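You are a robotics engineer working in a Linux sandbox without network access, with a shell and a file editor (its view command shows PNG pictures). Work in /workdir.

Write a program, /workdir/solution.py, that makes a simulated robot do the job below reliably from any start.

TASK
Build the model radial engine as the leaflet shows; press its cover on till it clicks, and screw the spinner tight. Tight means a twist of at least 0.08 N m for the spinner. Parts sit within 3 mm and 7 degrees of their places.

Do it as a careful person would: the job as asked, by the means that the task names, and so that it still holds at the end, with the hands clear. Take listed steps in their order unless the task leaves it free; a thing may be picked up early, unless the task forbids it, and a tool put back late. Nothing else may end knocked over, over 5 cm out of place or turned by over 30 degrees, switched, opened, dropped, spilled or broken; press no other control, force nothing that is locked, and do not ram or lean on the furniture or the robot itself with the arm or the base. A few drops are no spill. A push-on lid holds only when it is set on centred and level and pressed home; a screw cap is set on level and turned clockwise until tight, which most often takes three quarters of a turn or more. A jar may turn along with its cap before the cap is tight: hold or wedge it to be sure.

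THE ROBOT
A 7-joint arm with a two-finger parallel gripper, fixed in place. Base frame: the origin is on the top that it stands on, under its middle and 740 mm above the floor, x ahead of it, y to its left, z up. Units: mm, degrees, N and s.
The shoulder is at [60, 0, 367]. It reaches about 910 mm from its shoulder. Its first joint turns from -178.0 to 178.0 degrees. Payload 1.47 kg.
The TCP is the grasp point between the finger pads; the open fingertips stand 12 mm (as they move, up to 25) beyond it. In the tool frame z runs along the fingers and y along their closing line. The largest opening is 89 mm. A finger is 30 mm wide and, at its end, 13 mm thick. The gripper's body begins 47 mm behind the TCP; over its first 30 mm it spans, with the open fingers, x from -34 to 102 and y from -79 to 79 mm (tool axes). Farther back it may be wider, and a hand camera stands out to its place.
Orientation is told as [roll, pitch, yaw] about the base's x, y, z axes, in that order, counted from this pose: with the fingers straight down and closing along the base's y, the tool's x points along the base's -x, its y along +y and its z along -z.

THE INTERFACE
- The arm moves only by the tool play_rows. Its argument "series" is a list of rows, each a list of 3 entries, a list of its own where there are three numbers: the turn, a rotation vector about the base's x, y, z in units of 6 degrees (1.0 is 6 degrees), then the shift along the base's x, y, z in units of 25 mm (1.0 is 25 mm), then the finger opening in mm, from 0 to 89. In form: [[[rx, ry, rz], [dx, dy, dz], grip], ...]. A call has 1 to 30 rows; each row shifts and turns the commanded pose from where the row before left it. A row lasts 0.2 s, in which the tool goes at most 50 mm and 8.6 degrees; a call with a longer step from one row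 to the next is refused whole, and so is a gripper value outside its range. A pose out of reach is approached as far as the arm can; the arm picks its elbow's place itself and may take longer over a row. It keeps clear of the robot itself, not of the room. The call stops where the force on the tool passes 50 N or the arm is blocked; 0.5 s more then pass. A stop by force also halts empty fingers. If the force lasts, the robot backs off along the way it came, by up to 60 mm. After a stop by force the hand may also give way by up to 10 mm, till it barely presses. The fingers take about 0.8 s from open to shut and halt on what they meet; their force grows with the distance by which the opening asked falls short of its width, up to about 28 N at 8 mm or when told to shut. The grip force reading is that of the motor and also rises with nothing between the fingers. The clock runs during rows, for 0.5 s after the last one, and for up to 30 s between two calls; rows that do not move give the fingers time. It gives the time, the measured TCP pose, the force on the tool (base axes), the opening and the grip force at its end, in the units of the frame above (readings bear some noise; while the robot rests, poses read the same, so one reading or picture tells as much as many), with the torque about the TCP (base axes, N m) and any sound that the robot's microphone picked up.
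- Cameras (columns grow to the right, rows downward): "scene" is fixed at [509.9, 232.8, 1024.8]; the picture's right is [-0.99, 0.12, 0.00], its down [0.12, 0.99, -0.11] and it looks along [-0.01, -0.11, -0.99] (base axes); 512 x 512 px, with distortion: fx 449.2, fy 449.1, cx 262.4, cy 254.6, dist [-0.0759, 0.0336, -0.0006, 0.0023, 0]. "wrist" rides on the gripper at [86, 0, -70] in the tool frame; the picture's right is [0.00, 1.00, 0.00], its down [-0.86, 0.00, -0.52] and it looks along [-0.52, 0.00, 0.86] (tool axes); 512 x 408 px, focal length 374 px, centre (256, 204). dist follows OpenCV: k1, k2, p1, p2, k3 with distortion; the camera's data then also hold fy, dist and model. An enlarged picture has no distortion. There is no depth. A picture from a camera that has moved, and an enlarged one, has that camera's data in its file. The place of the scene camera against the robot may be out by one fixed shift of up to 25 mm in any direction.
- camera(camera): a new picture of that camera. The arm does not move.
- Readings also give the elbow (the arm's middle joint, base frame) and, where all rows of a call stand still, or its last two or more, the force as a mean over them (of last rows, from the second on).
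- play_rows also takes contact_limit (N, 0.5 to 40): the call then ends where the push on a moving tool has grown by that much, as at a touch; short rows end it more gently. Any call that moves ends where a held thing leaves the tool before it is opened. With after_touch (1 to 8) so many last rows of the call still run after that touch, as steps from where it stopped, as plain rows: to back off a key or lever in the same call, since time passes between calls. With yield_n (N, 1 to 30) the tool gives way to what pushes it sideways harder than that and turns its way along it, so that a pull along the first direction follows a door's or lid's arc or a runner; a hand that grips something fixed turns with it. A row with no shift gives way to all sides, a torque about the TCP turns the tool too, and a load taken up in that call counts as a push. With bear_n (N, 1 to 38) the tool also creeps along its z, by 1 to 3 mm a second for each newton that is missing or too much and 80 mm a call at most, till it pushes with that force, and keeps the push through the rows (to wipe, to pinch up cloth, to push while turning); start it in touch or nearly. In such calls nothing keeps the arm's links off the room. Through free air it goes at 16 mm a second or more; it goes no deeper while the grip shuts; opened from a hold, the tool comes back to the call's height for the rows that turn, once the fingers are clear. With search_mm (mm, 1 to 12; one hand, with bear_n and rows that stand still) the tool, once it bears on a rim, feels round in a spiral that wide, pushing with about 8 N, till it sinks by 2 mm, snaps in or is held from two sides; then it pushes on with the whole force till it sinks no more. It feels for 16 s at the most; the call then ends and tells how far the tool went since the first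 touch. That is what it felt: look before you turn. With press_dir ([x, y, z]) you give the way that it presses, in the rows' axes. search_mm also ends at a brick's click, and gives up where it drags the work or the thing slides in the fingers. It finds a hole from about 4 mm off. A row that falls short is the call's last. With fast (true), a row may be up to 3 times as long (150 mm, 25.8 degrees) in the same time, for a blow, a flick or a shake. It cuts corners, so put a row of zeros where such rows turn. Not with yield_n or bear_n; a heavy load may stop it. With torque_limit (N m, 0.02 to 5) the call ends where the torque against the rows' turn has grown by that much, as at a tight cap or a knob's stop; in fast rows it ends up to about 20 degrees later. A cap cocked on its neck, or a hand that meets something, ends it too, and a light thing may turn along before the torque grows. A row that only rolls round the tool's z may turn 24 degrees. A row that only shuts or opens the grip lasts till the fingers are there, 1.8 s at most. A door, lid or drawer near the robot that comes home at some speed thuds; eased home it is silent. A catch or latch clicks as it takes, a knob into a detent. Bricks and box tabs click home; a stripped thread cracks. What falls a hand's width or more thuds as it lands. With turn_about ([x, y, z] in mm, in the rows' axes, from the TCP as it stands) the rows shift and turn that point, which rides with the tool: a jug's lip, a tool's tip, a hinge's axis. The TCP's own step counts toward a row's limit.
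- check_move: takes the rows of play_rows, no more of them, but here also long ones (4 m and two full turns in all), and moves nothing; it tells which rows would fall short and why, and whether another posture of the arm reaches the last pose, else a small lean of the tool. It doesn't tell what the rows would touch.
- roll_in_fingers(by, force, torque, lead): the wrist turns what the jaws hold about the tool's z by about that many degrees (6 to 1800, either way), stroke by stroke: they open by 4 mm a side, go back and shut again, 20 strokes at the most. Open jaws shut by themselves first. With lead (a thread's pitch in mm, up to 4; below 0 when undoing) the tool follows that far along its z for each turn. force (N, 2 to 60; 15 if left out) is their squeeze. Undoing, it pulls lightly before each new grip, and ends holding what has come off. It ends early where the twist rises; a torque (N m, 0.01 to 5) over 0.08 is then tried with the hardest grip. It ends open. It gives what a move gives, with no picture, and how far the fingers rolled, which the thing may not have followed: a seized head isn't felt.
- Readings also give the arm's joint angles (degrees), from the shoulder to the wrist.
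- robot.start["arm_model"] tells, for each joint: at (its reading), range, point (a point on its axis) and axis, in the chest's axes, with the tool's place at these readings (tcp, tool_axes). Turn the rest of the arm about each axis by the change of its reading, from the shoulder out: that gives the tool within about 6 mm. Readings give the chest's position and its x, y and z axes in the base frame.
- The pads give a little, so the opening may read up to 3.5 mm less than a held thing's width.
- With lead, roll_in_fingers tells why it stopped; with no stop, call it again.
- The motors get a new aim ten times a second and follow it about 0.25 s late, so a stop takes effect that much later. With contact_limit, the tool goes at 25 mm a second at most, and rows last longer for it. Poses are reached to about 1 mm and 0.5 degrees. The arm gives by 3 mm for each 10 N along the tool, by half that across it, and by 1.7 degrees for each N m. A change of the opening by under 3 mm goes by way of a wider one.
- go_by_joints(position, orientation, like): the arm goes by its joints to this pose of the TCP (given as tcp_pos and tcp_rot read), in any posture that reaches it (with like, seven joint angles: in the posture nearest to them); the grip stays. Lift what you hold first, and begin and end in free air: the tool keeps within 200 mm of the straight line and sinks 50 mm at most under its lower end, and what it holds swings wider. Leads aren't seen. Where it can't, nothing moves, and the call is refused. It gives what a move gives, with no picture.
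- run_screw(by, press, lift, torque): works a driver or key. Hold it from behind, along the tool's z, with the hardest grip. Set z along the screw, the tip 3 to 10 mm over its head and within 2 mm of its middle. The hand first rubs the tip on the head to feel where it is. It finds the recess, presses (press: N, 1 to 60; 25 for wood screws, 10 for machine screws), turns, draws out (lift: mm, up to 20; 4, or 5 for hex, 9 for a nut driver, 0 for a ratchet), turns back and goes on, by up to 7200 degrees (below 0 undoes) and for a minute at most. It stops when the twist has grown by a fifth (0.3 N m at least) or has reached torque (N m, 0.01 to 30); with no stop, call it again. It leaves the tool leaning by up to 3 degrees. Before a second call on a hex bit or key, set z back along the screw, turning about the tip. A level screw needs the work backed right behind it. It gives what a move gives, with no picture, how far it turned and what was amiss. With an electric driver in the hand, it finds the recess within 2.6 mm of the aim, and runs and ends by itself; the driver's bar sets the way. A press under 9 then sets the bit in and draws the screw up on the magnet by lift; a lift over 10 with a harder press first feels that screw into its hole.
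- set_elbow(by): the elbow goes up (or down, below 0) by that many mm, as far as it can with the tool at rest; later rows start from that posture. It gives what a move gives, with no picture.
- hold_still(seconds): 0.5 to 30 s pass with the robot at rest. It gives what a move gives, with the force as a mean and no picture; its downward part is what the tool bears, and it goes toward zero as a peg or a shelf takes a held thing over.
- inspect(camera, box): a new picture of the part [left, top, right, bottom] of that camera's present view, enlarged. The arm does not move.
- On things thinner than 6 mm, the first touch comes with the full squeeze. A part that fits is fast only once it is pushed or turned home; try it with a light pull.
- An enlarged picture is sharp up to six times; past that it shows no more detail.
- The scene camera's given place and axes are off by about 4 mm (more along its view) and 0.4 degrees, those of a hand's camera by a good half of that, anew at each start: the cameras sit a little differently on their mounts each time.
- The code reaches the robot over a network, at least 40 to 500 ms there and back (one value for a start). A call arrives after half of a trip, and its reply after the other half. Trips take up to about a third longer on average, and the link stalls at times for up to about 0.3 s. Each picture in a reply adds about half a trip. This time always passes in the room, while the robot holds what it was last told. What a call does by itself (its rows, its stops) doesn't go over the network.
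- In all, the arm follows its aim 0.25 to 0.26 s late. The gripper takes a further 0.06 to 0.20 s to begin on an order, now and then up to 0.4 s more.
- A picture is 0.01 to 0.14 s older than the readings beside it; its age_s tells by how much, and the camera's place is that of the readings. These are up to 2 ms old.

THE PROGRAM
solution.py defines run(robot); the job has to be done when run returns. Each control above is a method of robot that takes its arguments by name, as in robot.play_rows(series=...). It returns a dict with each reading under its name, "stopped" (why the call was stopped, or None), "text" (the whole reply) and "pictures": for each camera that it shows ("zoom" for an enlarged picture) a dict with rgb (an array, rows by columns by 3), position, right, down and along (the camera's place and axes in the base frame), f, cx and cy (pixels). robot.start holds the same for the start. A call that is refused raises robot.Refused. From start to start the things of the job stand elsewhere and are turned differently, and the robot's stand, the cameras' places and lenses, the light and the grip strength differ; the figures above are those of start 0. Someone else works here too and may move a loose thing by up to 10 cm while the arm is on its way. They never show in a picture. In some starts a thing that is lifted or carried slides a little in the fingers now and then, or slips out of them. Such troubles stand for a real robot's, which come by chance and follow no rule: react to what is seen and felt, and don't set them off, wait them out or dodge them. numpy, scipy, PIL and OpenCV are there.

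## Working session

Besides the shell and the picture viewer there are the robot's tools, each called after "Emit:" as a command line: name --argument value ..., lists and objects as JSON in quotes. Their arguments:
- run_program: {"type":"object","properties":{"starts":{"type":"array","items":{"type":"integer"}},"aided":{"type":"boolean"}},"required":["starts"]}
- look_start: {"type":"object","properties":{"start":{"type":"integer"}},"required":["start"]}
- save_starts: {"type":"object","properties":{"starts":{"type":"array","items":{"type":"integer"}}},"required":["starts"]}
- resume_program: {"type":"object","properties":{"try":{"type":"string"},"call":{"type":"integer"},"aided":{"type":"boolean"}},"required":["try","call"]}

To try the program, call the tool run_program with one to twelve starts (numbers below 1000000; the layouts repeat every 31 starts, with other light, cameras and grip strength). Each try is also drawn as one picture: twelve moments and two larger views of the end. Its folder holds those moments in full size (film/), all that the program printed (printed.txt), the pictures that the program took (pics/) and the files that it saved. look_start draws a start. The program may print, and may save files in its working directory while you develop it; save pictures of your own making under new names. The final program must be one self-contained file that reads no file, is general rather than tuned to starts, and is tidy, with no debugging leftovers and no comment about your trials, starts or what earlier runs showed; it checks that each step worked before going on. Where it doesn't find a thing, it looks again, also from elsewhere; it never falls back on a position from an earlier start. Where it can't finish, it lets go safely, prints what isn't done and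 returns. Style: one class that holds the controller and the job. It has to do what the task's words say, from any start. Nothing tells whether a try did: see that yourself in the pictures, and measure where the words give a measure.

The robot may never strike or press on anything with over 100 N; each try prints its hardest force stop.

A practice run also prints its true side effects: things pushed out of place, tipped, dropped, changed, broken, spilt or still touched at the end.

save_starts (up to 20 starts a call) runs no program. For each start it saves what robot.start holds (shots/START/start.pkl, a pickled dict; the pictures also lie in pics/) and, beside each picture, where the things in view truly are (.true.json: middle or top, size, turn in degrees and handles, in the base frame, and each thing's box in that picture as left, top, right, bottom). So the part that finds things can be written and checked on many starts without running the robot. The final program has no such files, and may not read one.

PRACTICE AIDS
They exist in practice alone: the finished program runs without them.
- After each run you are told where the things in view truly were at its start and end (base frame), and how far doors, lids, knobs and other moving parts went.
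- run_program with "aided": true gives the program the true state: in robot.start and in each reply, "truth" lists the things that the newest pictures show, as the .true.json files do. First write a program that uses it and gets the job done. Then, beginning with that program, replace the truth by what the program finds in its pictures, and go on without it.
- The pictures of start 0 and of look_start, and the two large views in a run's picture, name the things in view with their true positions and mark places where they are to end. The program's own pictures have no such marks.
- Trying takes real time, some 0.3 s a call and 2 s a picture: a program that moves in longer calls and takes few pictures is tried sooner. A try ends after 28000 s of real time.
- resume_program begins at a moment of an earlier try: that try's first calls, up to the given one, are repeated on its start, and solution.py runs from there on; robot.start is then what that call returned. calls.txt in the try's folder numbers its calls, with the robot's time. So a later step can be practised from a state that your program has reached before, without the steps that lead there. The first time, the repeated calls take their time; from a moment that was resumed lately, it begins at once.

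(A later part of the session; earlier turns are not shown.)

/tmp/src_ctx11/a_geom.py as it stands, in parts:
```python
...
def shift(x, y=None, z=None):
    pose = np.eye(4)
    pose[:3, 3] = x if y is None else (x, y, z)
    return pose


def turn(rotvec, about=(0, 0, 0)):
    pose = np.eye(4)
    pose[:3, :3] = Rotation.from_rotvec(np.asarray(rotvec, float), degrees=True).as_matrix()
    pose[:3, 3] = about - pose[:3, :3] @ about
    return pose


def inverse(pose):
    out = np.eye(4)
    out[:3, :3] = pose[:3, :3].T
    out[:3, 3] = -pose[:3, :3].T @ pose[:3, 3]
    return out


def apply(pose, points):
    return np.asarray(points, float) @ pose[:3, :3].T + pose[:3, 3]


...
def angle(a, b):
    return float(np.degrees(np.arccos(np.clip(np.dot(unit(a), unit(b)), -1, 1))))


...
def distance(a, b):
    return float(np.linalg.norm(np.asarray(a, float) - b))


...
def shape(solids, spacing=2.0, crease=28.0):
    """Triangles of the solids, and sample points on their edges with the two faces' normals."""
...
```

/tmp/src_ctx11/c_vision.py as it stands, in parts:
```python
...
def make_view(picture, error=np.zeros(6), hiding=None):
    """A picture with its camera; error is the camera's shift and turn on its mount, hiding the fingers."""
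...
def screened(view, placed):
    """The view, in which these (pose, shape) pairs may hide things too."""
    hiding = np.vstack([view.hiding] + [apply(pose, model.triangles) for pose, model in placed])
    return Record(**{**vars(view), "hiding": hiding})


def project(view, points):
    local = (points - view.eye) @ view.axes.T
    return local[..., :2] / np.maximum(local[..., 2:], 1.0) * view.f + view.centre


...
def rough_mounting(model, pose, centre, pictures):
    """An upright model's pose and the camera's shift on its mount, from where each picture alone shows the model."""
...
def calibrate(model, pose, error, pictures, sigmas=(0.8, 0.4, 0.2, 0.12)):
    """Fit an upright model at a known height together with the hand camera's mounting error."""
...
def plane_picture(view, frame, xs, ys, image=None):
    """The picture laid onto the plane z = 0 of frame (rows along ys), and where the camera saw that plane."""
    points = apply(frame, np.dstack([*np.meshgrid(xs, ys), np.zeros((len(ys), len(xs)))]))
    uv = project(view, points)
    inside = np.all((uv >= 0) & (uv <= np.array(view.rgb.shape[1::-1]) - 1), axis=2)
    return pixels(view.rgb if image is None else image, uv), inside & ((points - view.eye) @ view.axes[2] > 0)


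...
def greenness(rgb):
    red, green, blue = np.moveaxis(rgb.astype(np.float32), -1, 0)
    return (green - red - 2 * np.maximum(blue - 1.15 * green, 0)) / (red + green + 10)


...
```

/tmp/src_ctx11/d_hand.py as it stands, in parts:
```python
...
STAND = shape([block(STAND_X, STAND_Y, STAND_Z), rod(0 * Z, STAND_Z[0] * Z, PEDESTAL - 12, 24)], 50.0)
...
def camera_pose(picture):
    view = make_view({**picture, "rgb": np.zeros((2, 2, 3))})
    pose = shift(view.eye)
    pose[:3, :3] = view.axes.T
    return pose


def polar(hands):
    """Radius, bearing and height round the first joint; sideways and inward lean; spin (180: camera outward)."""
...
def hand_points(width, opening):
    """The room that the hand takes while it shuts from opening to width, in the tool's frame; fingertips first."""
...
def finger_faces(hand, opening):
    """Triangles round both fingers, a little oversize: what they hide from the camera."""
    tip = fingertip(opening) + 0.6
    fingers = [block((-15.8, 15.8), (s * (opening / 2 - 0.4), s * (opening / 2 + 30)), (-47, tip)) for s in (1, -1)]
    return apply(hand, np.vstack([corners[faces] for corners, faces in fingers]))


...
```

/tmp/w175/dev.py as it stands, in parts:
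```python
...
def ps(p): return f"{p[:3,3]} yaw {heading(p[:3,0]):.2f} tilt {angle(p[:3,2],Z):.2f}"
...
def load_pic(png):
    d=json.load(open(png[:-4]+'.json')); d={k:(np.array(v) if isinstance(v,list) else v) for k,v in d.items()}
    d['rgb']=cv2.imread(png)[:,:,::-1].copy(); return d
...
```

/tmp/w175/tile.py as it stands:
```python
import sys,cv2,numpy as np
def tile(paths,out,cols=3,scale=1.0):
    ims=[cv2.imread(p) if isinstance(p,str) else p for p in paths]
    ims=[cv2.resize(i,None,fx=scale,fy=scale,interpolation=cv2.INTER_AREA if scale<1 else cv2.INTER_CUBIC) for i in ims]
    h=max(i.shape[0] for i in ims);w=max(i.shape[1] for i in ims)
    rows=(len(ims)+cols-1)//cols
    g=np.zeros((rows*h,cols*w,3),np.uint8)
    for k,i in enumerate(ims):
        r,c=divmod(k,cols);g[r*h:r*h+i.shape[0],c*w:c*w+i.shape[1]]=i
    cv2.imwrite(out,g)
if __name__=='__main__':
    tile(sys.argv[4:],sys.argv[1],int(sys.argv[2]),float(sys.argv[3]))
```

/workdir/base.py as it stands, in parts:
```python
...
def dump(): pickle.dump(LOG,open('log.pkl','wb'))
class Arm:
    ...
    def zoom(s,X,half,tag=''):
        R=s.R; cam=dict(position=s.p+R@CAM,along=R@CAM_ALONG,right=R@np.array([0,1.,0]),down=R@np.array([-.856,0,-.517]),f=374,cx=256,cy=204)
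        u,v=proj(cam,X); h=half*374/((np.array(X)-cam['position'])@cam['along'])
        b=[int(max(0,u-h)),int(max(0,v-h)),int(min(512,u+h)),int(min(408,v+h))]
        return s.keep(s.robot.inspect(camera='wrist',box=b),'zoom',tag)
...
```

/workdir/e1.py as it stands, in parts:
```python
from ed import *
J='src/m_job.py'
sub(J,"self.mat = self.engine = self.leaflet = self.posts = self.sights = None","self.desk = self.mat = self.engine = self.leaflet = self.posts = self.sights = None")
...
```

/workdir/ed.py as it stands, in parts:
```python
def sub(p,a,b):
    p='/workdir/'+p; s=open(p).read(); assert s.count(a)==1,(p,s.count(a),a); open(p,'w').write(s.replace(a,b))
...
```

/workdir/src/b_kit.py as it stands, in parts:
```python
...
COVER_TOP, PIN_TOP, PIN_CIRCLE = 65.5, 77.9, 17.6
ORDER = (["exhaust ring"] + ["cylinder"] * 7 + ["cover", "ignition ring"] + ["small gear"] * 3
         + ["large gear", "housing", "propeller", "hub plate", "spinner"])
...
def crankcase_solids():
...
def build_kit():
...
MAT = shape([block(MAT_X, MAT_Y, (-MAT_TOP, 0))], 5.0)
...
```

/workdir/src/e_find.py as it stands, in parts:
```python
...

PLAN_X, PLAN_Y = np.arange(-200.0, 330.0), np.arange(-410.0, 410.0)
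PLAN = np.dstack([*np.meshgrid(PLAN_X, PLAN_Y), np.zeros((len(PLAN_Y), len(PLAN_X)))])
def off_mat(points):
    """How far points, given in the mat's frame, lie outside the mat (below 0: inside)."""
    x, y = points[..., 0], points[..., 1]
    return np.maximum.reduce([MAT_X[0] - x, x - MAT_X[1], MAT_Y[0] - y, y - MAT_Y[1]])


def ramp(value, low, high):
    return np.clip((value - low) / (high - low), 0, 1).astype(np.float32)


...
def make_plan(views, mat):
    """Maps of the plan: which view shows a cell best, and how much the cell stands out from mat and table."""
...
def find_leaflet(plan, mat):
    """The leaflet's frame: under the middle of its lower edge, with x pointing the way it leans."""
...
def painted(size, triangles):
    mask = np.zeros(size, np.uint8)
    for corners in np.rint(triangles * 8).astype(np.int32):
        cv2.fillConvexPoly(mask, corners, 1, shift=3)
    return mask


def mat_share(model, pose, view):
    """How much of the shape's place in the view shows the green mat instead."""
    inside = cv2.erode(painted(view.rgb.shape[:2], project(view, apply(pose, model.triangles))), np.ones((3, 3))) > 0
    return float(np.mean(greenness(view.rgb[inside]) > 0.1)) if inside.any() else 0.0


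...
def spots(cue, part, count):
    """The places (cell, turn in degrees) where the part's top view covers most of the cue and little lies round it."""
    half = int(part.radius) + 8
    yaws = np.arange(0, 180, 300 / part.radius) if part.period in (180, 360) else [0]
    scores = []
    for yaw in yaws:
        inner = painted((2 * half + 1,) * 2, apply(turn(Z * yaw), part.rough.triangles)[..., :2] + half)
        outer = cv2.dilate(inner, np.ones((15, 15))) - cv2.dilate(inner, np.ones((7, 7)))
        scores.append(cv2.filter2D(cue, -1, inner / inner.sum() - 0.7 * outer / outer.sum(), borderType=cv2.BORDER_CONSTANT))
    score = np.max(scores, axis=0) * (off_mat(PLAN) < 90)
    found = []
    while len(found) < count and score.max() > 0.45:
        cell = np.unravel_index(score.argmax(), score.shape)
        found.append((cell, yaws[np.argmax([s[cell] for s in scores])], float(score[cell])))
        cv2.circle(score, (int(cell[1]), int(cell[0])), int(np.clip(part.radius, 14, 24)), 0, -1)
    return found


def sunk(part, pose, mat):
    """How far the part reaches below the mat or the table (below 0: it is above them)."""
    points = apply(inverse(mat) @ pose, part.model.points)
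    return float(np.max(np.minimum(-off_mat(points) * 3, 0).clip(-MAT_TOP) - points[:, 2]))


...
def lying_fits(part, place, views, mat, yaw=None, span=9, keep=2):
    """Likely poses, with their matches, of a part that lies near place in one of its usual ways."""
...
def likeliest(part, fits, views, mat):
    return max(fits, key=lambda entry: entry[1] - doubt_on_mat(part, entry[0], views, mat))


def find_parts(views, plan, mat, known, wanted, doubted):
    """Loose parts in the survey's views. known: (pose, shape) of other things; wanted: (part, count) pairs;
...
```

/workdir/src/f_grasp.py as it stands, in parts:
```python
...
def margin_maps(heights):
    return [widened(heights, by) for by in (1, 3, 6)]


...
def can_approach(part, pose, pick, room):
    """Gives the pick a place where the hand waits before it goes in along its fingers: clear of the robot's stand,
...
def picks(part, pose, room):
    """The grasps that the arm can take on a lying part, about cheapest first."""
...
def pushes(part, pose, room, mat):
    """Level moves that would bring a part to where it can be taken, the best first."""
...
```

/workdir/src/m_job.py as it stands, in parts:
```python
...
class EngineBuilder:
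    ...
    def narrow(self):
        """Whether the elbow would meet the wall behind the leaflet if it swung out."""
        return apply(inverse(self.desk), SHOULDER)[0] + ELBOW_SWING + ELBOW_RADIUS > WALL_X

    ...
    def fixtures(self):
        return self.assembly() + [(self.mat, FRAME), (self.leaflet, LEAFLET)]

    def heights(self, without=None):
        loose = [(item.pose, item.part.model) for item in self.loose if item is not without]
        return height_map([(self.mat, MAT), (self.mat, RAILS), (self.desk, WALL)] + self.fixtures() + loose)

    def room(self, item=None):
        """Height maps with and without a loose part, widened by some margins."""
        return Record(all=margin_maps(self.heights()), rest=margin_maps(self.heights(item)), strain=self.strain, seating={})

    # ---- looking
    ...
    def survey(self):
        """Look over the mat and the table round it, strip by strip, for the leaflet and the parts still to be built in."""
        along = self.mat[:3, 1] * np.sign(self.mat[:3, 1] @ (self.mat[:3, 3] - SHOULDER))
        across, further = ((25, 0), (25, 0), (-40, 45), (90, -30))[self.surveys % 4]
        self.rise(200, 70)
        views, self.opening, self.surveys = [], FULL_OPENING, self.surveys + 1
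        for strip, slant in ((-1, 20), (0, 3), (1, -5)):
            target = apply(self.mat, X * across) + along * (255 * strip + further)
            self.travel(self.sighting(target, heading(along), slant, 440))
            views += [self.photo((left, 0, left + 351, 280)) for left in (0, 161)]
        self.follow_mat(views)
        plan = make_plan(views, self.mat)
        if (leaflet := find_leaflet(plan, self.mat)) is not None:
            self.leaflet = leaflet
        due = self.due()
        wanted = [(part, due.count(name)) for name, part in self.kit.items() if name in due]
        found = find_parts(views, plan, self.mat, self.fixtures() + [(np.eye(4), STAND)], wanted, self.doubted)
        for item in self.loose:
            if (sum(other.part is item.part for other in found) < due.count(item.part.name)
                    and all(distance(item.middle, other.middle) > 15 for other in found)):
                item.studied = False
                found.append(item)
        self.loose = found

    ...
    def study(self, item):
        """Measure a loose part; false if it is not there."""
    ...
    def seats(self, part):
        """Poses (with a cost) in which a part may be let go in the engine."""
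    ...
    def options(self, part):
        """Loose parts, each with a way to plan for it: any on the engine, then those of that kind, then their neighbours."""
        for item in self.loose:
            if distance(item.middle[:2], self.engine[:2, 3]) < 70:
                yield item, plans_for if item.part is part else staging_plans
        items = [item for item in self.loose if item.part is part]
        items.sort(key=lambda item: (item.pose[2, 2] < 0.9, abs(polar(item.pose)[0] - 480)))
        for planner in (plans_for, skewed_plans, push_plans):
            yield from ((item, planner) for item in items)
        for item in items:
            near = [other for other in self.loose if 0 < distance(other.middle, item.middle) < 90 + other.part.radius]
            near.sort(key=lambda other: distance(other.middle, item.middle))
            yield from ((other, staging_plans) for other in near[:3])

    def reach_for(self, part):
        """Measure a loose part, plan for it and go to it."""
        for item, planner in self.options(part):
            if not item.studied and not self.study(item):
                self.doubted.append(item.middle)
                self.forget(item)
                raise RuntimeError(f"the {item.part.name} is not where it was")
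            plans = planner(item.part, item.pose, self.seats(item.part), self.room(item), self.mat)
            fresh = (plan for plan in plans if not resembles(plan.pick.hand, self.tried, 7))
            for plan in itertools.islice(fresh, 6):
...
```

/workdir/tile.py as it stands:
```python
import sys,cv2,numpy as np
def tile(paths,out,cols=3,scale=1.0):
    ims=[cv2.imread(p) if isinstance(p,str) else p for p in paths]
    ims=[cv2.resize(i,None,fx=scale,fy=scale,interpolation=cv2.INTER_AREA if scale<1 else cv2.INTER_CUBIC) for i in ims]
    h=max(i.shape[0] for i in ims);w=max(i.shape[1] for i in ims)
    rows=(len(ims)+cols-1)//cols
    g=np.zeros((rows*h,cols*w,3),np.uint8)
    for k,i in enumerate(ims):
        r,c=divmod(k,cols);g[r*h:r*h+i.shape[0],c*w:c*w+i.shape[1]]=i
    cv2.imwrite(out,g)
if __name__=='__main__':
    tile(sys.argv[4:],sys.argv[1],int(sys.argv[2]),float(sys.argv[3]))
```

View /tmp/t.png

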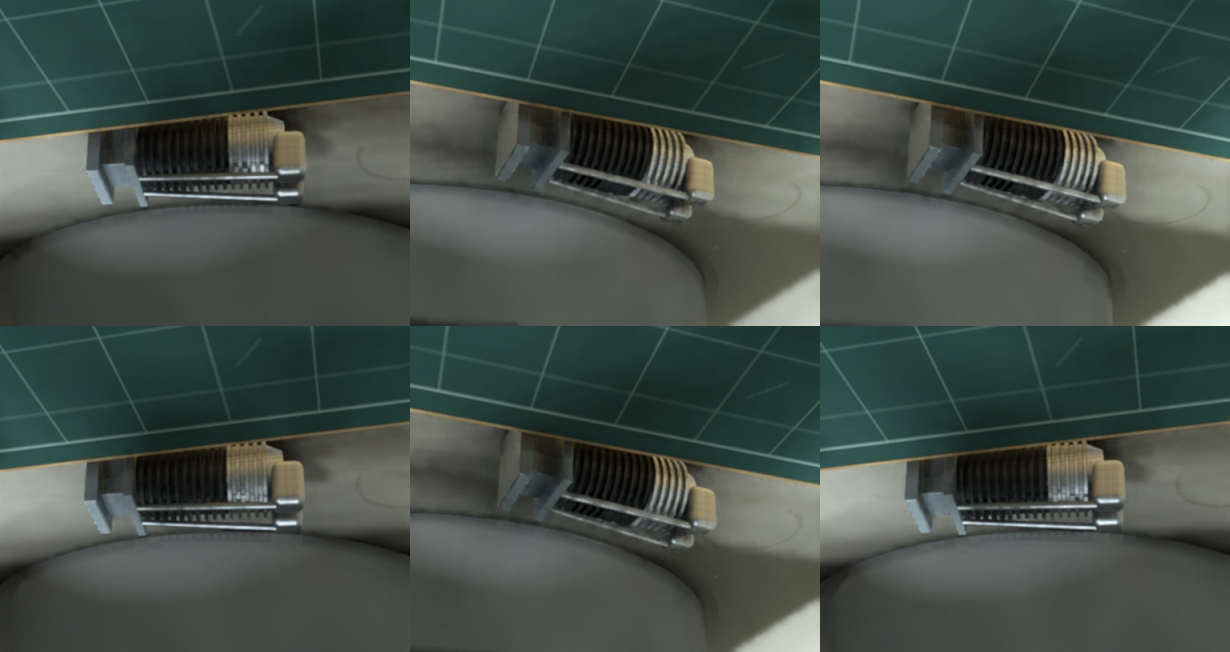

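```bash
cd /workdir && cat > s17.py <<'E'
from dev import *
kit=build_kit(); case=shape(crankcase_solids(),2.5)
def setup(r,xy,idx):
    E=shift(*xy,10)@turn(-Z*90)
    pics=[load_pic(f) for f in sorted(glob.glob(r+'/pics/???_zoom.png')) if int(f[-12:-9]) in idx]
    pose,err=rough_mounting(case,E,apply(E,Z*56),pics); E,err,m=calibrate(case,pose,err,pics); return E,err,m
if __name__=='__main__':
    r='runs/048_start17'
    print([f[-12:-9] for f in sorted(glob.glob(r+'/pics/???_zoom.png'))][:12])
    E,err,m=setup(r,(470,70),range(9,27)); print(ps(E),err,m); pickle.dump((E,err),open('/tmp/s17.pkl','wb'))
    part=kit['cylinder']
    for a,b in ((648,651),(696,699),(799,802),(979,982),(1004,1008)):
      for hide in (0,1):
        views=[make_view(load_pic(f'{r}/pics/{k}_zoom.png'),err,np.zeros((0,3,3))) for k in (a,b)]
        if hide: views=[screened(v,[(E,MAT)]) for v in views]
        t=time.time()
        pose,match=likeliest(part,lying_fits(part,np.array([156,-20,11.]),views,E,-97,15,3),views,E)
        print(a,hide,ps(pose),round(match,2),'green',round(mat_share(part.model,pose,views[0]),2),'sunk',round(sunk(part,pose,E),2),round(time.time()-t,1))
E
python3 s17.py
```

```text
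['001', '009', '014', '017', '021', '024', '028', '032', '036', '037', '041', '042']
[469.41  70.28  10.  ] yaw -89.91 tilt 0.00 [ 2.14  1.3  -1.44  0.02 -0.13  0.09] 0.3912179685340435
648 0 [155.71 -20.69   0.75] yaw -97.08 tilt 1.35 0.25 green 0.05 sunk 0.83 4.3
648 1 [155.84 -20.65   0.63] yaw -97.17 tilt 0.98 0.26 green 0.05 sunk 1.29 3.5
696 0 [155.58 -20.55   0.41] yaw -96.95 tilt 1.11 0.24 green 0.05 sunk 0.58 3.8
696 1 [155.71 -20.57   0.34] yaw -97.05 tilt 1.16 0.26 green 0.05 sunk 1.06 3.9
799 0 [155.1  -20.63   0.33] yaw -97.04 tilt 1.18 0.25 green 0.06 sunk 0.23 3.9
799 1 [155.23 -20.62   0.27] yaw -97.13 tilt 0.97 0.27 green 0.06 sunk 0.2 3.6
979 0 [154.86 -20.63   0.33] yaw -96.95 tilt 1.77 0.25 green 0.05 sunk 0.21 3.5
979 1 [155.26 -20.66   0.24] yaw -96.95 tilt 0.98 0.27 green 0.05 sunk 0.17 3.5
1004 0 [155.51 -20.74   0.33] yaw -96.97 tilt 1.20 0.25 green 0.05 sunk 0.44 3.9
1004 1 [155.57 -20.75   0.27] yaw -97.06 tilt 1.21 0.27 green 0.05 sunk 0.73 3.7
```

```bash
cd /workdir && cat > p17.py <<'E'
from dev import *
import sys
r='runs/048_start17'
fs=sorted(glob.glob(r+'/pics/*zoom.png'),key=lambda f:int(f.split('/')[-1].split('_')[0]))
for f in fs:
    n=int(f.split('/')[-1].split('_')[0])
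    if not 190<n<650: continue
    p=load_pic(f); v=make_view(p)
    ray=np.array([(p['rgb'].shape[1]/2-p['cx'])/p['f'],(p['rgb'].shape[0]/2-p['cy'])/p['f'],1])@v.axes
    t=v.eye+ray*(15-v.eye[2])/ray[2]
    if p['f']>700 and distance(t[:2],(470,70))>90: print(n,'eye',v.eye.round(),'target',t.round(),round(p['f']),'slant',round(angle(ray,-Z)))
E
python3 p17.py; cat runs/048_start17/printed.txt | head -3
```

```text
192 eye [463. 144. 174.] target [360. 107.  15.] 866 slant 35
195 eye [378. 170. 196.] target [364. 107.  15.] 876 slant 20
198 eye [433.  92. 182.] target [362. 111.  15.] 929 slant 24
229 eye [166. 228. 184.] target [225. 220.  15.] 866 slant 20
233 eye [251. 160. 183.] target [227. 219.  15.] 870 slant 21
237 eye [216. 362. 124.] target [227. 224.  15.] 961 slant 52
246 eye [723. 174. 120.] target [567. 132.  15.] 797 slant 57
254 eye [710. 170. 174.] target [603. 142.  15.] 881 slant 35
257 eye [621. 145. 205.] target [606. 143.  15.] 871 slant 5
261 eye [636.  71. 168.] target [611. 147.  15.] 876 slant 28
289 eye [376. 108. 142.] target [235. 107.  15.] 871 slant 48
293 eye [310. 226. 144.] target [238. 102.  15.] 890 slant 48
310 eye [377. 109. 142.] target [234. 107.  15.] 876 slant 48
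313 eye [309. 226. 145.] target [237. 102.  15.] 886 slant 48
330 eye [375. 105. 141.] target [234. 107.  15.] 861 slant 48
333 eye [309. 227. 147.] target [237. 101.  15.] 894 slant 48
350 eye [376. 111. 142.] target [235. 108.  15.] 874 slant 48
353 eye [308. 224. 144.] target [237. 102.  15.] 876 slant 47
370 eye [380. 107. 144.] target [235. 107.  15.] 892 slant 48
373 eye [308. 227. 142.] target [238. 102.  15.] 876 slant 48
390 eye [376. 111. 145.] target [234. 107.  15.] 881 slant 47
397 eye [307. 229. 144.] target [237. 103.  15.] 892 slant 48
414 eye [380. 111. 145.] target [234. 107.  15.] 894 slant 48
417 eye [308. 225. 144.] target [237. 102.  15.] 881 slant 48
434 eye [376. 110. 142.] target [234. 108.  15.] 874 slant 48
438 eye [307. 227. 144.] target [237. 103.  15.] 886 slant 48
455 eye [375. 108. 146.] target [235. 107.  15.] 881 slant 47
458 eye [309. 225. 143.] target [237. 102.  15.] 878 slant 48
461 eye [269.  30. 156.] target [240. 110.  15.] 832 slant 31
489 eye [304. 166. 112.] target [165.  72.  15.] 876 slant 60
492 eye [311.  86. 145.] target [166.  77.  15.] 876 slant 48
509 eye [310.  84. 146.] target [167.  76.  15.] 878 slant 48
512 eye [304. 166. 111.] target [165.  71.  15.] 876 slant 60
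515 eye [308. 122.  80.] target [160.  71.  15.] 811 slant 67
532 eye [709. 169. 173.] target [603. 142.  15.] 876 slant 35
535 eye [622. 146. 205.] target [606. 143.  15.] 871 slant 5
558 eye [627. 147. 204.] target [610. 144.  15.] 870 slant 5
561 eye [711. 171. 173.] target [607. 143.  15.] 870 slant 34
564 eye [686. 166. 167.] target [608. 143.  15.] 874 slant 28
592 eye [600. 170. 207.] target [584. 166.  15.] 878 slant 5
595 eye [685. 198. 174.] target [580. 165.  15.] 866 slant 35
599 eye [494. 254. 132.] target [592. 160.  15.] 897 slant 49
607 eye [649. -41. 170.] target [670. -41.  15.] 740 slant 8
614 eye [636. -39. 203.] target [668. -41.  15.] 874 slant 10
617 eye [729. -45. 193.] target [665. -41.  15.] 866 slant 20
620 eye [ 660. -120.  168.] target [665. -37.  15.] 882 slant 28
648 eye [310. -53. 104.] target [161. -21.  15.] 866 slant 60
the cylinder is not where it was; trying again
the cylinder is not where it was; trying again
the cylinder is not where it was; trying again
```

```bash
cd /workdir && cat > g17.py <<'E'
from dev import *
kit=build_kit()
def job(E,loose,built=()):
    j=EngineBuilder.__new__(EngineBuilder); j.kit=kit; j.case=shape(crankcase_solids(),2.5)
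    j.engine=j.mat=j.desk=E; j.leaflet=E@shift(200,0,-10); j.unreached=[]; j.tried=[]; j.built=list(built)
    j.loose=[Record(part=kit[n],pose=p,middle=apply(p,kit[n].middle),studied=True) for n,p in loose]
    return j
if __name__=='__main__':
    E=shift(470,70,10)@turn(-Z*90)
    j=job(E,[('cylinder',shift(155.6,-20.7,0.3)@turn(-Z*97))]); it=j.loose[0]; part=it.part; room=j.room(it)
    print('narrow',j.narrow())
    t=time.time(); P=list(picks(part,it.pose,room)); print(len(P),time.time()-t)
    for p in P[:8]: print(p.width,round(p.cost,1),polar(p.hand).round(),can_approach(part,it.pose,p,room))
    print('pushes',pushes(part,it.pose,room,E))
    for f in (plans_for,skewed_plans,push_plans):
        t=time.time(); p=next(iter(f(part,it.pose,j.seats(part),room,E)),None); print(f.__name__,p and (p.action,polar(p.pick.hand).round()),round(time.time()-t,1))
E
python3 g17.py
```

```text
narrow False
4 0.12350702285766602
54.4 4.5 [105. -12.  28.  -3.  40. 185.] True
54.4 5.1 [107. -12.  34.  -3.  40. 185.] False
54.4 5.4 [109. -12.  36.  -3.  40. 185.] True
54.4 6.0 [107. -12.  38.  -3.  40. 185.] False
pushes []
plans_for ('stage', array([105., -12.,  28.,  -3.,  40., 185.])) 1.4
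skewed_plans ('stage', array([109., -11.,  36., -11.,  39., 196.])) 0.6
push_plans None 1.6
```

```bash
cd /workdir && awk '$1>=880 && $1<=971 {printf "%s %s %s | ", $1,$2,$4}' runs/048_start17/calls.txt; echo; P=runs/048_start17/pics; python3 tile.py /tmp/t.png 3 0.8 $P/289_zoom.png $P/293_zoom.png $P/455_zoom.png $P/458_zoom.png $P/461_zoom.png $P/229_zoom.png
```

```text
880 2355.8 check_move | 881 2358.0 play_rows | 882 2358.0 inspect | 883 2358.2 inspect | 884 2381.6 check_move | 885 2384.2 play_rows | 886 2384.3 inspect | 887 2384.7 check_move | 888 2388.9 play_rows | 889 2389.0 inspect | 890 2391.9 check_move | 891 2394.9 play_rows | 892 2395.0 inspect | 893 2395.4 check_move | 894 2397.3 play_rows | 895 2397.4 inspect | 896 2428.8 play_rows | 897 2429.2 check_move | 898 2431.4 play_rows | 899 2431.5 inspect | 900 2431.6 inspect | 901 2432.0 check_move | 902 2433.9 play_rows | 903 2434.0 inspect | 904 2434.2 inspect | 905 2434.6 check_move | 906 2436.8 play_rows | 907 2436.9 inspect | 908 2437.0 inspect | 909 2465.1 check_move | 910 2467.7 play_rows | 911 2467.8 inspect | 912 2468.1 check_move | 913 2472.3 play_rows | 914 2472.4 inspect | 915 2475.1 check_move | 916 2478.1 play_rows | 917 2478.2 inspect | 918 2478.6 check_move | 919 2480.5 play_rows | 920 2480.6 inspect | 921 2512.0 play_rows | 922 2512.4 check_move | 923 2514.6 play_rows | 924 2514.6 inspect | 925 2514.8 inspect | 926 2515.1 check_move | 927 2517.1 play_rows | 928 2517.2 inspect | 929 2517.3 inspect | 930 2517.7 check_move | 931 2519.9 play_rows | 932 2519.9 inspect | 933 2520.1 inspect | 934 2543.7 check_move | 935 2546.2 play_rows | 936 2546.3 inspect | 937 2546.7 check_move | 938 2551.1 play_rows | 939 2551.2 inspect | 940 2553.3 check_move | 941 2556.3 play_rows | 942 2556.4 inspect | 943 2556.7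 check_move | 944 2558.5 play_rows | 945 2558.6 inspect | 946 2590.0 play_rows | 947 2590.4 check_move | 948 2593.0 play_rows | 949 2593.1 inspect | 950 2593.2 inspect | 951 2593.6 check_move | 952 2595.6 play_rows | 953 2595.7 inspect | 954 2595.8 inspect | 955 2596.2 check_move | 956 2598.4 play_rows | 957 2598.4 inspect | 958 2598.6 inspect | 959 2625.4 check_move | 960 2628.0 play_rows | 961 2628.1 inspect | 962 2628.5 check_move | 963 2632.9 play_rows | 964 2632.9 inspect | 965 2635.9 check_move | 966 2638.9 play_rows | 967 2639.0 inspect | 968 2639.3 check_move | 969 2641.1 play_rows | 970 2641.2 inspect | 971 2676.4 play_rows | 
```

View /tmp/t.png

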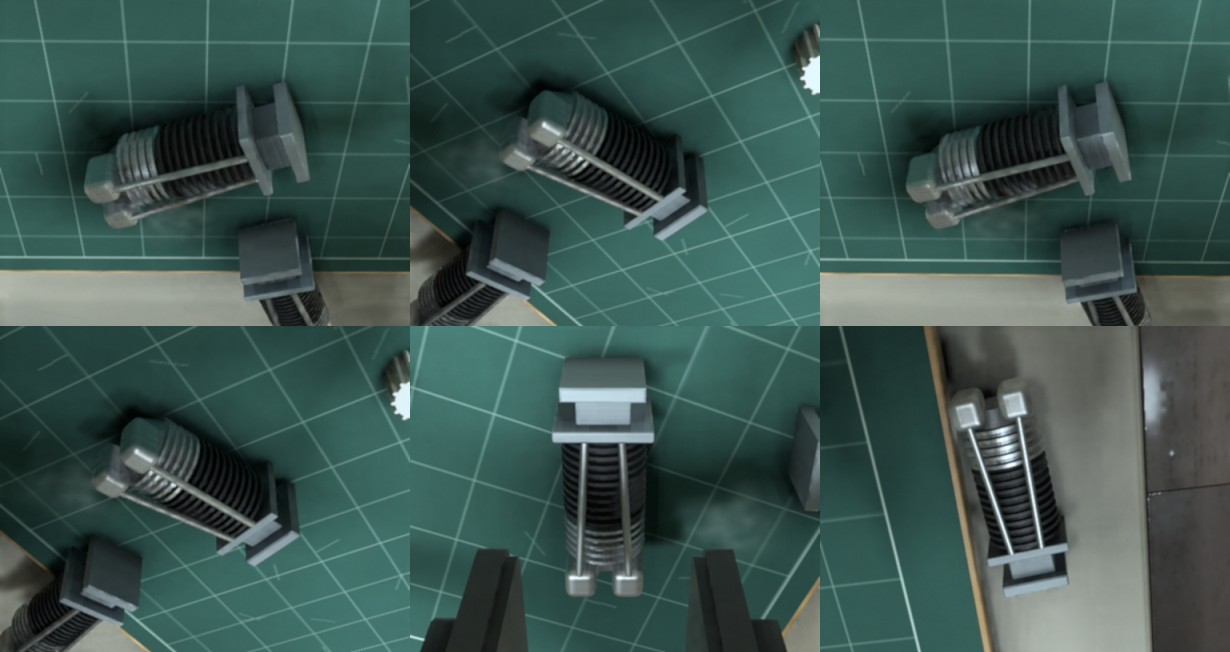

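```bash
cd /workdir && cat > s17b.py <<'E'
from g17 import *
r='runs/048_start17'; E,err=pickle.load(open('/tmp/s17.pkl','rb')); part=kit['cylinder']
for a,b in ((289,293),(370,373),(455,458)):
    views=[make_view(load_pic(f'{r}/pics/{k}_zoom.png'),err,np.zeros((0,3,3))) for k in (a,b)]
    pose,match=likeliest(part,lying_fits(part,np.array([240,107,21.]),views,E,110,15,3),views,E)
    v=views[0]; inside=cv2.erode(painted(v.rgb.shape[:2],project(v,apply(pose,part.model.triangles))),np.ones((3,3)))>0
    g=greenness(v.rgb)
    print(a,ps(pose),round(match,2),'green',[round(mat_share(part.model,pose,v),2) for v in views],np.percentile(g[inside],[10,50,70,90]),'mat',np.percentile(g[~inside],[30,50,90]))
for a,b in ((648,651),(799,802),(979,982)):
    views=[make_view(load_pic(f'{r}/pics/{k}_zoom.png'),err,np.zeros((0,3,3))) for k in (a,b)]
    pose,match=likeliest(part,lying_fits(part,np.array([156,-20,11.]),views,E,-97,15,3),views,E)
    pose=shift(Z*np.clip(sunk(part,pose,E),0,1.5))@pose
    j=job(E,[('cylinder',pose)]); it=j.loose[0]; room=j.room(it)
    P=list(picks(part,it.pose,room)); print(ps(pose),[(p.width,round(p.cost,1),polar(p.hand).round()[3:5],can_approach(part,it.pose,p,room)) for p in P])
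E
python3 s17b.py
```

```text
289 [241.14 106.34   9.64] yaw 110.27 tilt 0.28 0.29 green [0.31, 0.35] [0.04 0.08 0.1  0.15] mat [0.2  0.25 0.27]
370 [241.33 106.6    9.82] yaw 110.20 tilt 0.39 0.28 green [0.32, 0.35] [0.04 0.08 0.1  0.16] mat [0.2  0.26 0.27]
455 [241.26 106.51   9.93] yaw 110.21 tilt 0.42 0.29 green [0.27, 0.36] [0.04 0.07 0.1  0.15] mat [0.21 0.25 0.27]
[155.71 -20.69   1.58] yaw -97.08 tilt 1.35 [(np.float64(54.4), np.float64(5.2), array([-4., 41.]), True), (np.float64(54.4), np.float64(5.4), array([-4., 41.]), True)]
[155.1  -20.63   0.56] yaw -97.04 tilt 1.18 [(np.float64(54.4), np.float64(5.4), array([-4., 40.]), True), (np.float64(54.4), np.float64(5.8), array([-4., 40.]), True)]
[154.86 -20.63   0.54] yaw -96.95 tilt 1.77 [(np.float64(54.4), np.float64(5.1), array([-4., 41.]), False), (np.float64(54.4), np.float64(5.2), array([-4., 41.]), True), (np.float64(54.4), np.float64(5.4), array([-4., 41.]), True)]
```

```bash
cd /workdir && cat > s17c.py <<'E'
from g17 import *
mount=pickle.load(open('runs/046_start229/state0744.pkl','rb'))['s']['mount']
def V(r,k,err):
    p=load_pic(f'{r}/pics/{k:03d}_zoom.png'); return make_view(p,err,finger_faces(camera_pose(p)@inverse(mount),89))
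def nums(r): return sorted(int(f.split('/')[-1].split('_')[0]) for f in glob.glob(r+'/pics/*zoom.png'))
if __name__=='__main__':
    r='runs/048_start17'; E,err=pickle.load(open('/tmp/s17.pkl','rb')); part=kit['cylinder']
    N=nums(r); i=N.index(979); print(N[i-9:i+2])
    views=[V(r,k,err) for k in N[i-8:i-2]]
    j=job(E,[]); j.built=[Record(part=kit['exhaust ring'],pose=shift(Z*16)@turn(Z*90))]+[Record(part=part,pose=turn(Z*360*k/7)@shift(50.6,0,35.1)) for k in range(6)]
    plan=make_plan(views,E); j.leaflet=find_leaflet(plan,E); print('leaflet',ps(inverse(E)@j.leaflet))
    due=j.due(); wanted=[(p,due.count(n)) for n,p in kit.items() if n in due]
    j.loose=find_parts(views,plan,E,j.fixtures()+[(np.eye(4),STAND)],wanted,[])
    for it in j.loose: print(it.part.name,ps(it.pose),round(it.match,2))
    it=[x for x in j.loose if x.part is part][0]
    j.look_round=lambda c,rad:[V(r,k,err) for k in (979,982)]; j.handled=part; j.doubted=[]
    print(j.study(it),ps(it.pose))
    room=j.room(it)
    P=list(picks(part,it.pose,room)); print([(p.width,round(p.cost,1),polar(p.hand).round()[3:5],can_approach(part,it.pose,p,room)) for p in P])
    for f in (plans_for,skewed_plans,push_plans):
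        t=time.time(); p=next(iter(f(part,it.pose,j.seats(part),room,E)),None); print(f.__name__,p and (p.action,polar(p.pick.hand).round()),round(time.time()-t,1))
E
python3 s17c.py
```

```text
[956, 961, 962, 965, 966, 969, 970, 973, 976, 979, 982]
leaflet [235. -72. -10.] yaw 7.00 tilt 0.00
ignition ring [789.86 126.39   7.38] yaw 19.00 tilt 8.62 0.53
propeller [639.71 133.9   10.57] yaw 14.88 tilt 3.39 0.64
housing [545.46 224.88   8.04] yaw 2.16 tilt 10.73 0.64
spinner [282.18 -33.7    9.9 ] yaw 15.68 tilt 0.22 0.74
cover [557.52 -66.66   8.97] yaw 30.04 tilt 0.39 0.55
cylinder [153.58 -19.92  -0.37] yaw -99.23 tilt 7.33 0.32
hub plate [475.32 -64.81  16.81] yaw -1.82 tilt 2.94 0.75
large gear [595.41   3.77   9.96] yaw -3.18 tilt 1.18 0.57
small gear [299.86 107.08   9.93] yaw 8.67 tilt 3.53 0.52
small gear [381.91 237.9    0.43] yaw 8.95 tilt 3.55 0.56
small gear [806.84  46.97   0.36] yaw -8.85 tilt 0.84 0.51
True [155.32 -20.82   0.59] yaw -96.97 tilt 1.23
[]
plans_for None 0.3
skewed_plans None 1.1
push_plans None 6.0
```

```bash
cd /workdir && cat > /tmp/e3.py <<'E'
import sys; sys.path.insert(0,'/workdir')
from ed import *
sub('src/e_find.py','np.arange(-200.0, 330.0), np.arange(-410.0, 410.0)','np.arange(-200.0, 400.0), np.arange(-480.0, 480.0)')
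E
python3 /tmp/e3.py; grep -n cKDTree src/*.py; cat > cov.py <<'E'
from s17c import *
from s17 import setup
def surveys(r):
    out=[]; N=nums(r); wide=[]
    for k in N:
        d=json.load(open(f'{r}/pics/{k:03d}_zoom.json'))
        if 540<d['f']<550 and d['position'][2]>330: wide.append(k)
    return [wide[i:i+6] for i in range(0,len(wide)-5,6)]
if __name__=='__main__':
    r='runs/048_start22'; E,err,m=setup(r,(520,170),range(9,27)); print(ps(E),err,m); pickle.dump((E,err),open('/tmp/s22.pkl','wb'))
    S=surveys(r); print(S[:5]); ims=[]
    for s in S[:4]:
        views=[V(r,k,err) for k in s]; plan=make_plan(views,E)
        im=np.zeros(PLAN.shape,np.uint8)
        for n,v in enumerate(views):
            flat,inside=plane_picture(v,E,PLAN_X,PLAN_Y); sel=(plan.source==n)&inside; im[sel]=flat[sel]
        im[abs(off_mat(PLAN)-90)<1]=(255,255,0); ims+=[im[:,:,::-1].copy(),cv2.cvtColor(np.uint8(plan.cues['solid']*255),8)]
    tile(ims[::2]+ims[1::2],'/tmp/t.png',4,0.55)
E
python3 cov.py
```

```text
src/a_geom.py:10:from scipy.spatial import ConvexHull, cKDTree
[520.63 169.69  10.  ] yaw -90.03 tilt 0.00 [-0.02  2.2  -1.3   0.13  0.09 -0.3 ] 0.46237915117666256
[[36, 37, 41, 42, 45, 46], [64, 65, 72, 73, 77, 78], [90, 91, 94, 95, 98, 100], [105, 106, 109, 110, 113, 114], [119, 120, 123, 124, 127, 128]]
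```

View /tmp/t.png

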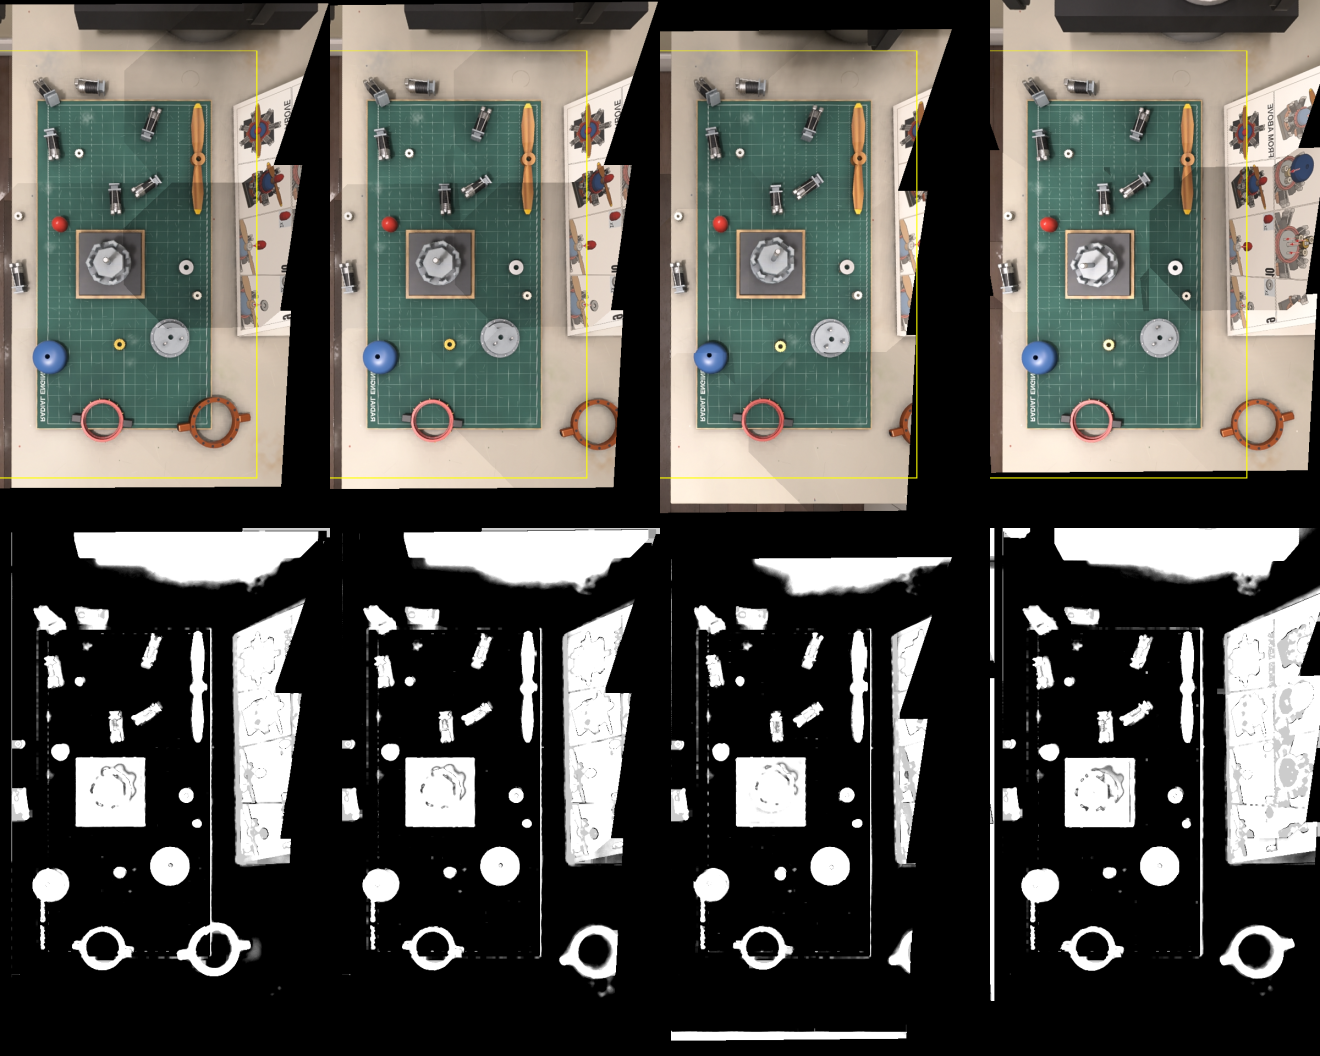

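```bash
cd /workdir && cat > /tmp/e4.py <<'E'
import sys; sys.path.insert(0,'/workdir')
from ed import *
sub('src/e_find.py','np.arange(-200.0, 400.0), np.arange(-480.0, 480.0)','np.arange(-200.0, 390.0), np.arange(-450.0, 450.0)')
sub('src/e_find.py','''    score = np.max(scores, axis=0) * (off_mat(PLAN) < 90)
''','''    score = np.max(scores, axis=0) - 0.15 * ramp(off_mat(PLAN), 70, 110)
''')
sub('src/e_find.py','''    return float(np.mean(greenness(view.rgb[inside]) > 0.1)) if inside.any() else 0.0
''','''    least = max(0.55 * np.percentile(greenness(view.rgb[::8, ::8]), 85), 0.1)
    return float(np.mean(greenness(view.rgb[inside]) > least)) if inside.any() else 0.0
''')
sub('src/m_job.py','((25, 0), (25, 0), (-40, 45), (90, -30))','((25, 0), (25, 0), (90, 45), (-20, -30))')
sub('src/m_job.py','''    def heights(self, without=None):
        loose = [(item.pose, item.part.model) for item in self.loose if item is not without]
''','''    def heights(self, *without):
        loose = [(item.pose, item.part.model) for item in self.loose if all(item is not other for other in without)]
''')
sub('src/m_job.py','''    def room(self, item=None):
        """Height maps with and without a loose part, widened by some margins."""
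        return Record(all=margin_maps(self.heights()), rest=margin_maps(self.heights(item)), strain=self.strain, seating={})
''','''    def room(self, *items):
        """Height maps with and without some loose parts, widened by some margins."""
        return Record(all=margin_maps(self.heights()), rest=margin_maps(self.heights(*items)), strain=self.strain, seating={})
''')
sub('src/m_job.py','''        for item in items:
            near = [other for other in self.loose if 0 < distance(other.middle, item.middle) < 90 + other.part.radius]
            near.sort(key=lambda other: distance(other.middle, item.middle))
            yield from ((other, staging_plans) for other in near[:3])
''','''        for item in items:
            yield from ((other, staging_plans) for other in self.neighbours(item)[:3])

    def neighbours(self, item):
        """The loose parts near one, first those that stand where the hand would have to go to take it."""
        pick = next(picks(item.part, item.pose, self.room(*self.loose)), None)
        hand = np.zeros((0, 3)) if pick is None else apply(pick.hand, hand_points(round(pick.width), round(pick.opening)))
        space = cKDTree(np.vstack([hand, item.middle]))

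        def gap(other):
            return space.query(apply(other.pose, other.part.rough.points))[0].min()

        return sorted((other for other in self.loose if other is not item and gap(other) < (40 if pick else 90)), key=gap)
''')
E
python3 /tmp/e4.py; cat > far.py <<'E'
from cov import *
import sys
XY={16:(470,120),17:(470,70),18:(520,70),19:(520,170),20:(470,270),21:(470,120),22:(520,170),23:(520,220),24:(520,170),25:(420,220),26:(570,20),27:(520,170)}
for s,k in [tuple(map(int,a.split(':'))) for a in sys.argv[1:]]:
    r=f'runs/048_start{s}'; S=surveys(r); N=[n for n in nums(r) if n<S[0][0]][1:-2]
    E,err,m=setup(r,XY[s],N); t=time.time()
    views=[V(r,n,err) for n in S[k]]; plan=make_plan(views,E); j=job(E,[]); j.leaflet=find_leaflet(plan,E)
    due=j.due(); wanted=[(p,due.count(n)) for n,p in kit.items() if n in due]
    _spots=spots; far=[]
    def sp(cue,part,count):
        out=_spots(cue,part,count); far.extend((part.name[:7],PLAN[c][:2].astype(int).tolist(),round(sc,2)) for c,y,sc in out if off_mat(PLAN[c])>80); return out
    find_parts.__globals__['spots']=sp
    L=find_parts(views,plan,E,j.fixtures()+[(np.eye(4),STAND)],wanted,[])
    find_parts.__globals__['spots']=_spots
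    print(s,k,f'm{m:.2f} t{time.time()-t:.0f} n{len(L)}','; '.join(f'{i.part.name[:4]} {i.pose[0,3]:.0f},{i.pose[1,3]:.0f}' for i in L),'\n   min merit',round(min(i.merit for i in L),2),'FAR',far,flush=True)
E
(python3 far.py 22:3 22:1 16:0 17:0 18:0 19:0 20:0 > /tmp/f1.txt 2>&1 &) ; python3 far.py 21:0 22:0 23:0 24:0 25:0 26:0 27:0 > /tmp/f2.txt 2>&1; sleep 5; cat /tmp/f1.txt /tmp/f2.txt
```

```text
22 3 m0.46 t33 n18 exha 813,-117; igni 804,183; prop 331,12; hous 691,276; spin 450,260; cove 655,61; cyli 270,98; cyli 382,106; cyli 407,161; cyli 307,271; cyli 546,337; cyli 216,282; cyli 210,206; hub  527,34; larg 667,154; smal 578,13; smal 321,225; smal 433,337 
   min merit 0.98 FAR [('exhaust', [285, 291], 0.81)]
22 1 m0.46 t33 n18 exha 812,-118; igni 804,183; prop 331,12; hous 691,276; spin 450,259; cove 655,61; cyli 270,97; cyli 407,160; cyli 307,271; cyli 546,338; cyli 382,106; cyli 209,207; cyli 218,293; hub  527,34; larg 667,153; smal 577,13; smal 320,226; smal 433,337 
   min merit 0.75 FAR [('exhaust', [283, 291], 0.59), ('large g', [254, -380], 0.63)]
16 0 m0.45 t41 n18 exha 784,-2; igni 787,125; prop 281,-38; hous 671,212; spin 200,29; cove 559,-18; cyli 280,89; cyli 298,165; cyli 228,221; cyli 582,102; cyli 438,263; cyli 255,275; cyli 154,187; hub  477,-16; larg 723,-131; smal 369,174; smal 692,272; smal 769,211 
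   min merit 1.02 FAR []
17 0 m0.39 t39 n18 exha 691,-53; igni 789,127; prop 279,-87; hous 546,225; spin 282,-34; cove 557,-67; cyli 240,107; cyli 365,110; cyli 439,183; cyli 174,78; cyli 227,221; cyli 331,186; cyli 154,-20; hub  475,-65; larg 595,4; smal 300,107; smal 382,238; smal 806,47 
   min merit 1.1 FAR []
18 0 m0.43 t38 n18 exha 742,-53; igni 834,94; prop 330,-86; hous 723,85; spin 313,7; cove 608,-66; cyli 386,166; cyli 340,66; cyli 625,185; cyli 247,66; cyli 561,227; cyli 461,192; cyli 280,226; hub  526,-64; larg 854,-25; smal 405,70; smal 537,153; smal 848,178 
   min merit 0.89 FAR [('small g', [261, -444], 0.64)]
19 0 m0.39 t38 n18 exha 736,12; igni 729,208; prop 331,12; hous 745,313; spin 299,129; cove 609,33; cyli 373,194; cyli 295,237; cyli 610,204; cyli 222,96; cyli 473,295; cyli 256,333; cyli 378,330; hub  527,34; larg 537,262; smal 426,158; smal 509,82; smal 852,-15 
   min merit 1.07 FAR [('hub pla', [251, -380], 0.47), ('large g', [254, -381], 0.56)]
20 0 m0.43 t36 n18 exha 692,146; igni 702,267; prop 320,97; hous 666,402; spin 366,209; cove 558,132; cyli 364,275; cyli 262,385; cyli 341,152; cyli 158,172; cyli 170,298; cyli 352,430; cyli 149,396; hub  476,134; larg 436,437; smal 571,430; smal 810,294; smal 475,99 
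   min merit 1.1 FAR []
21 0 m0.46 t34 n18 exha 692,-3; igni 754,118; prop 280,-36; hous 704,225; spin 565,240; cove 558,-17; cyli 187,201; cyli 224,47; cyli 302,152; cyli 275,262; cyli 152,64; cyli 186,276; cyli 407,276; hub  476,-15; smal 372,10; smal 553,89; larg 774,215; smal 527,274 
   min merit 1.16 FAR [('hub pla', [-164, -419], 0.46), ('hub pla', [-164, -437], 0.46)]
22 0 m0.46 t36 n18 exha 807,-18; igni 804,184; prop 331,13; hous 691,276; spin 450,259; cove 655,61; cyli 270,98; cyli 307,271; cyli 407,161; cyli 382,106; cyli 546,338; cyli 209,208; cyli 218,293; hub  527,34; larg 667,153; smal 577,13; smal 320,226; smal 433,337 
   min merit 0.72 FAR [('large g', [254, -381], 0.48)]
23 0 m0.41 t42 n18 exha 743,96; igni 829,238; prop 330,63; hous 721,312; spin 208,147; cove 609,83; cyli 312,260; cyli 227,269; cyli 258,146; cyli 328,174; cyli 501,328; cyli 331,374; cyli 204,343; hub  526,84; smal 421,378; smal 717,394; larg 627,347; smal 639,303 
   min merit 0.93 FAR [('large g', [255, -381], 0.5)]
24 0 m0.44 t39 n18 exha 742,46; igni 759,146; prop 312,-3; hous 815,289; spin 382,158; cove 609,32; cyli 322,177; cyli 399,254; cyli 308,68; cyli 559,266; cyli 220,144; cyli 322,326; cyli 226,281; hub  526,34; smal 737,266; smal 335,240; larg 518,-19; smal 854,162 
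   min merit 1.19 FAR [('large g', [253, -381], 0.51)]
25 0 m0.47 t40 n18 exha 726,50; igni 709,210; prop 231,63; hous 584,373; spin 602,85; cove 509,83; cyli 270,256; cyli 344,302; cyli 276,191; cyli 419,330; cyli 188,371; cyli 161,118; cyli 104,349; hub  426,84; larg 572,219; smal 609,247; smal 550,156; smal 365,371 
   min merit 0.99 FAR [('hub pla', [296, -261], 0.51), ('large g', [293, -257], 0.49)]
26 0 m0.47 t38 n18 exha 778,-131; igni 756,17; prop 381,-137; hous 794,152; spin 279,9; cove 659,-117; cyli 353,81; cyli 435,6; cyli 340,-34; cyli 688,139; cyli 428,-88; cyli 254,78; cyli 346,174; hub  577,-116; larg 543,118; smal 354,19; smal 687,197; smal 507,139 
   min merit 0.87 FAR [('hub pla', [136, -435], 0.55), ('large g', [139, -436], 0.61)]
27 0 m0.00 t37 n18 exha 825,29; igni 751,176; prop 395,22; hous 743,292; spin 421,212; cove 690,69; cyli 288,175; cyli 567,343; cyli 363,222; cyli 350,333; cyli 254,-35; cyli 269,87; cyli 619,195; hub  524,45; larg 528,274; smal 440,93; smal 421,344; smal 609,-14 
   min merit 0.95 FAR [('hub pla', [-185, -437], 0.58), ('hub pla', [376, 441], 0.52), ('hub pla', [-184, -423], 0.5), ('hub pla', [376, -247], 0.49), ('large g', [-185, -439], 0.7), ('large g', [379, 440], 0.66)]
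```

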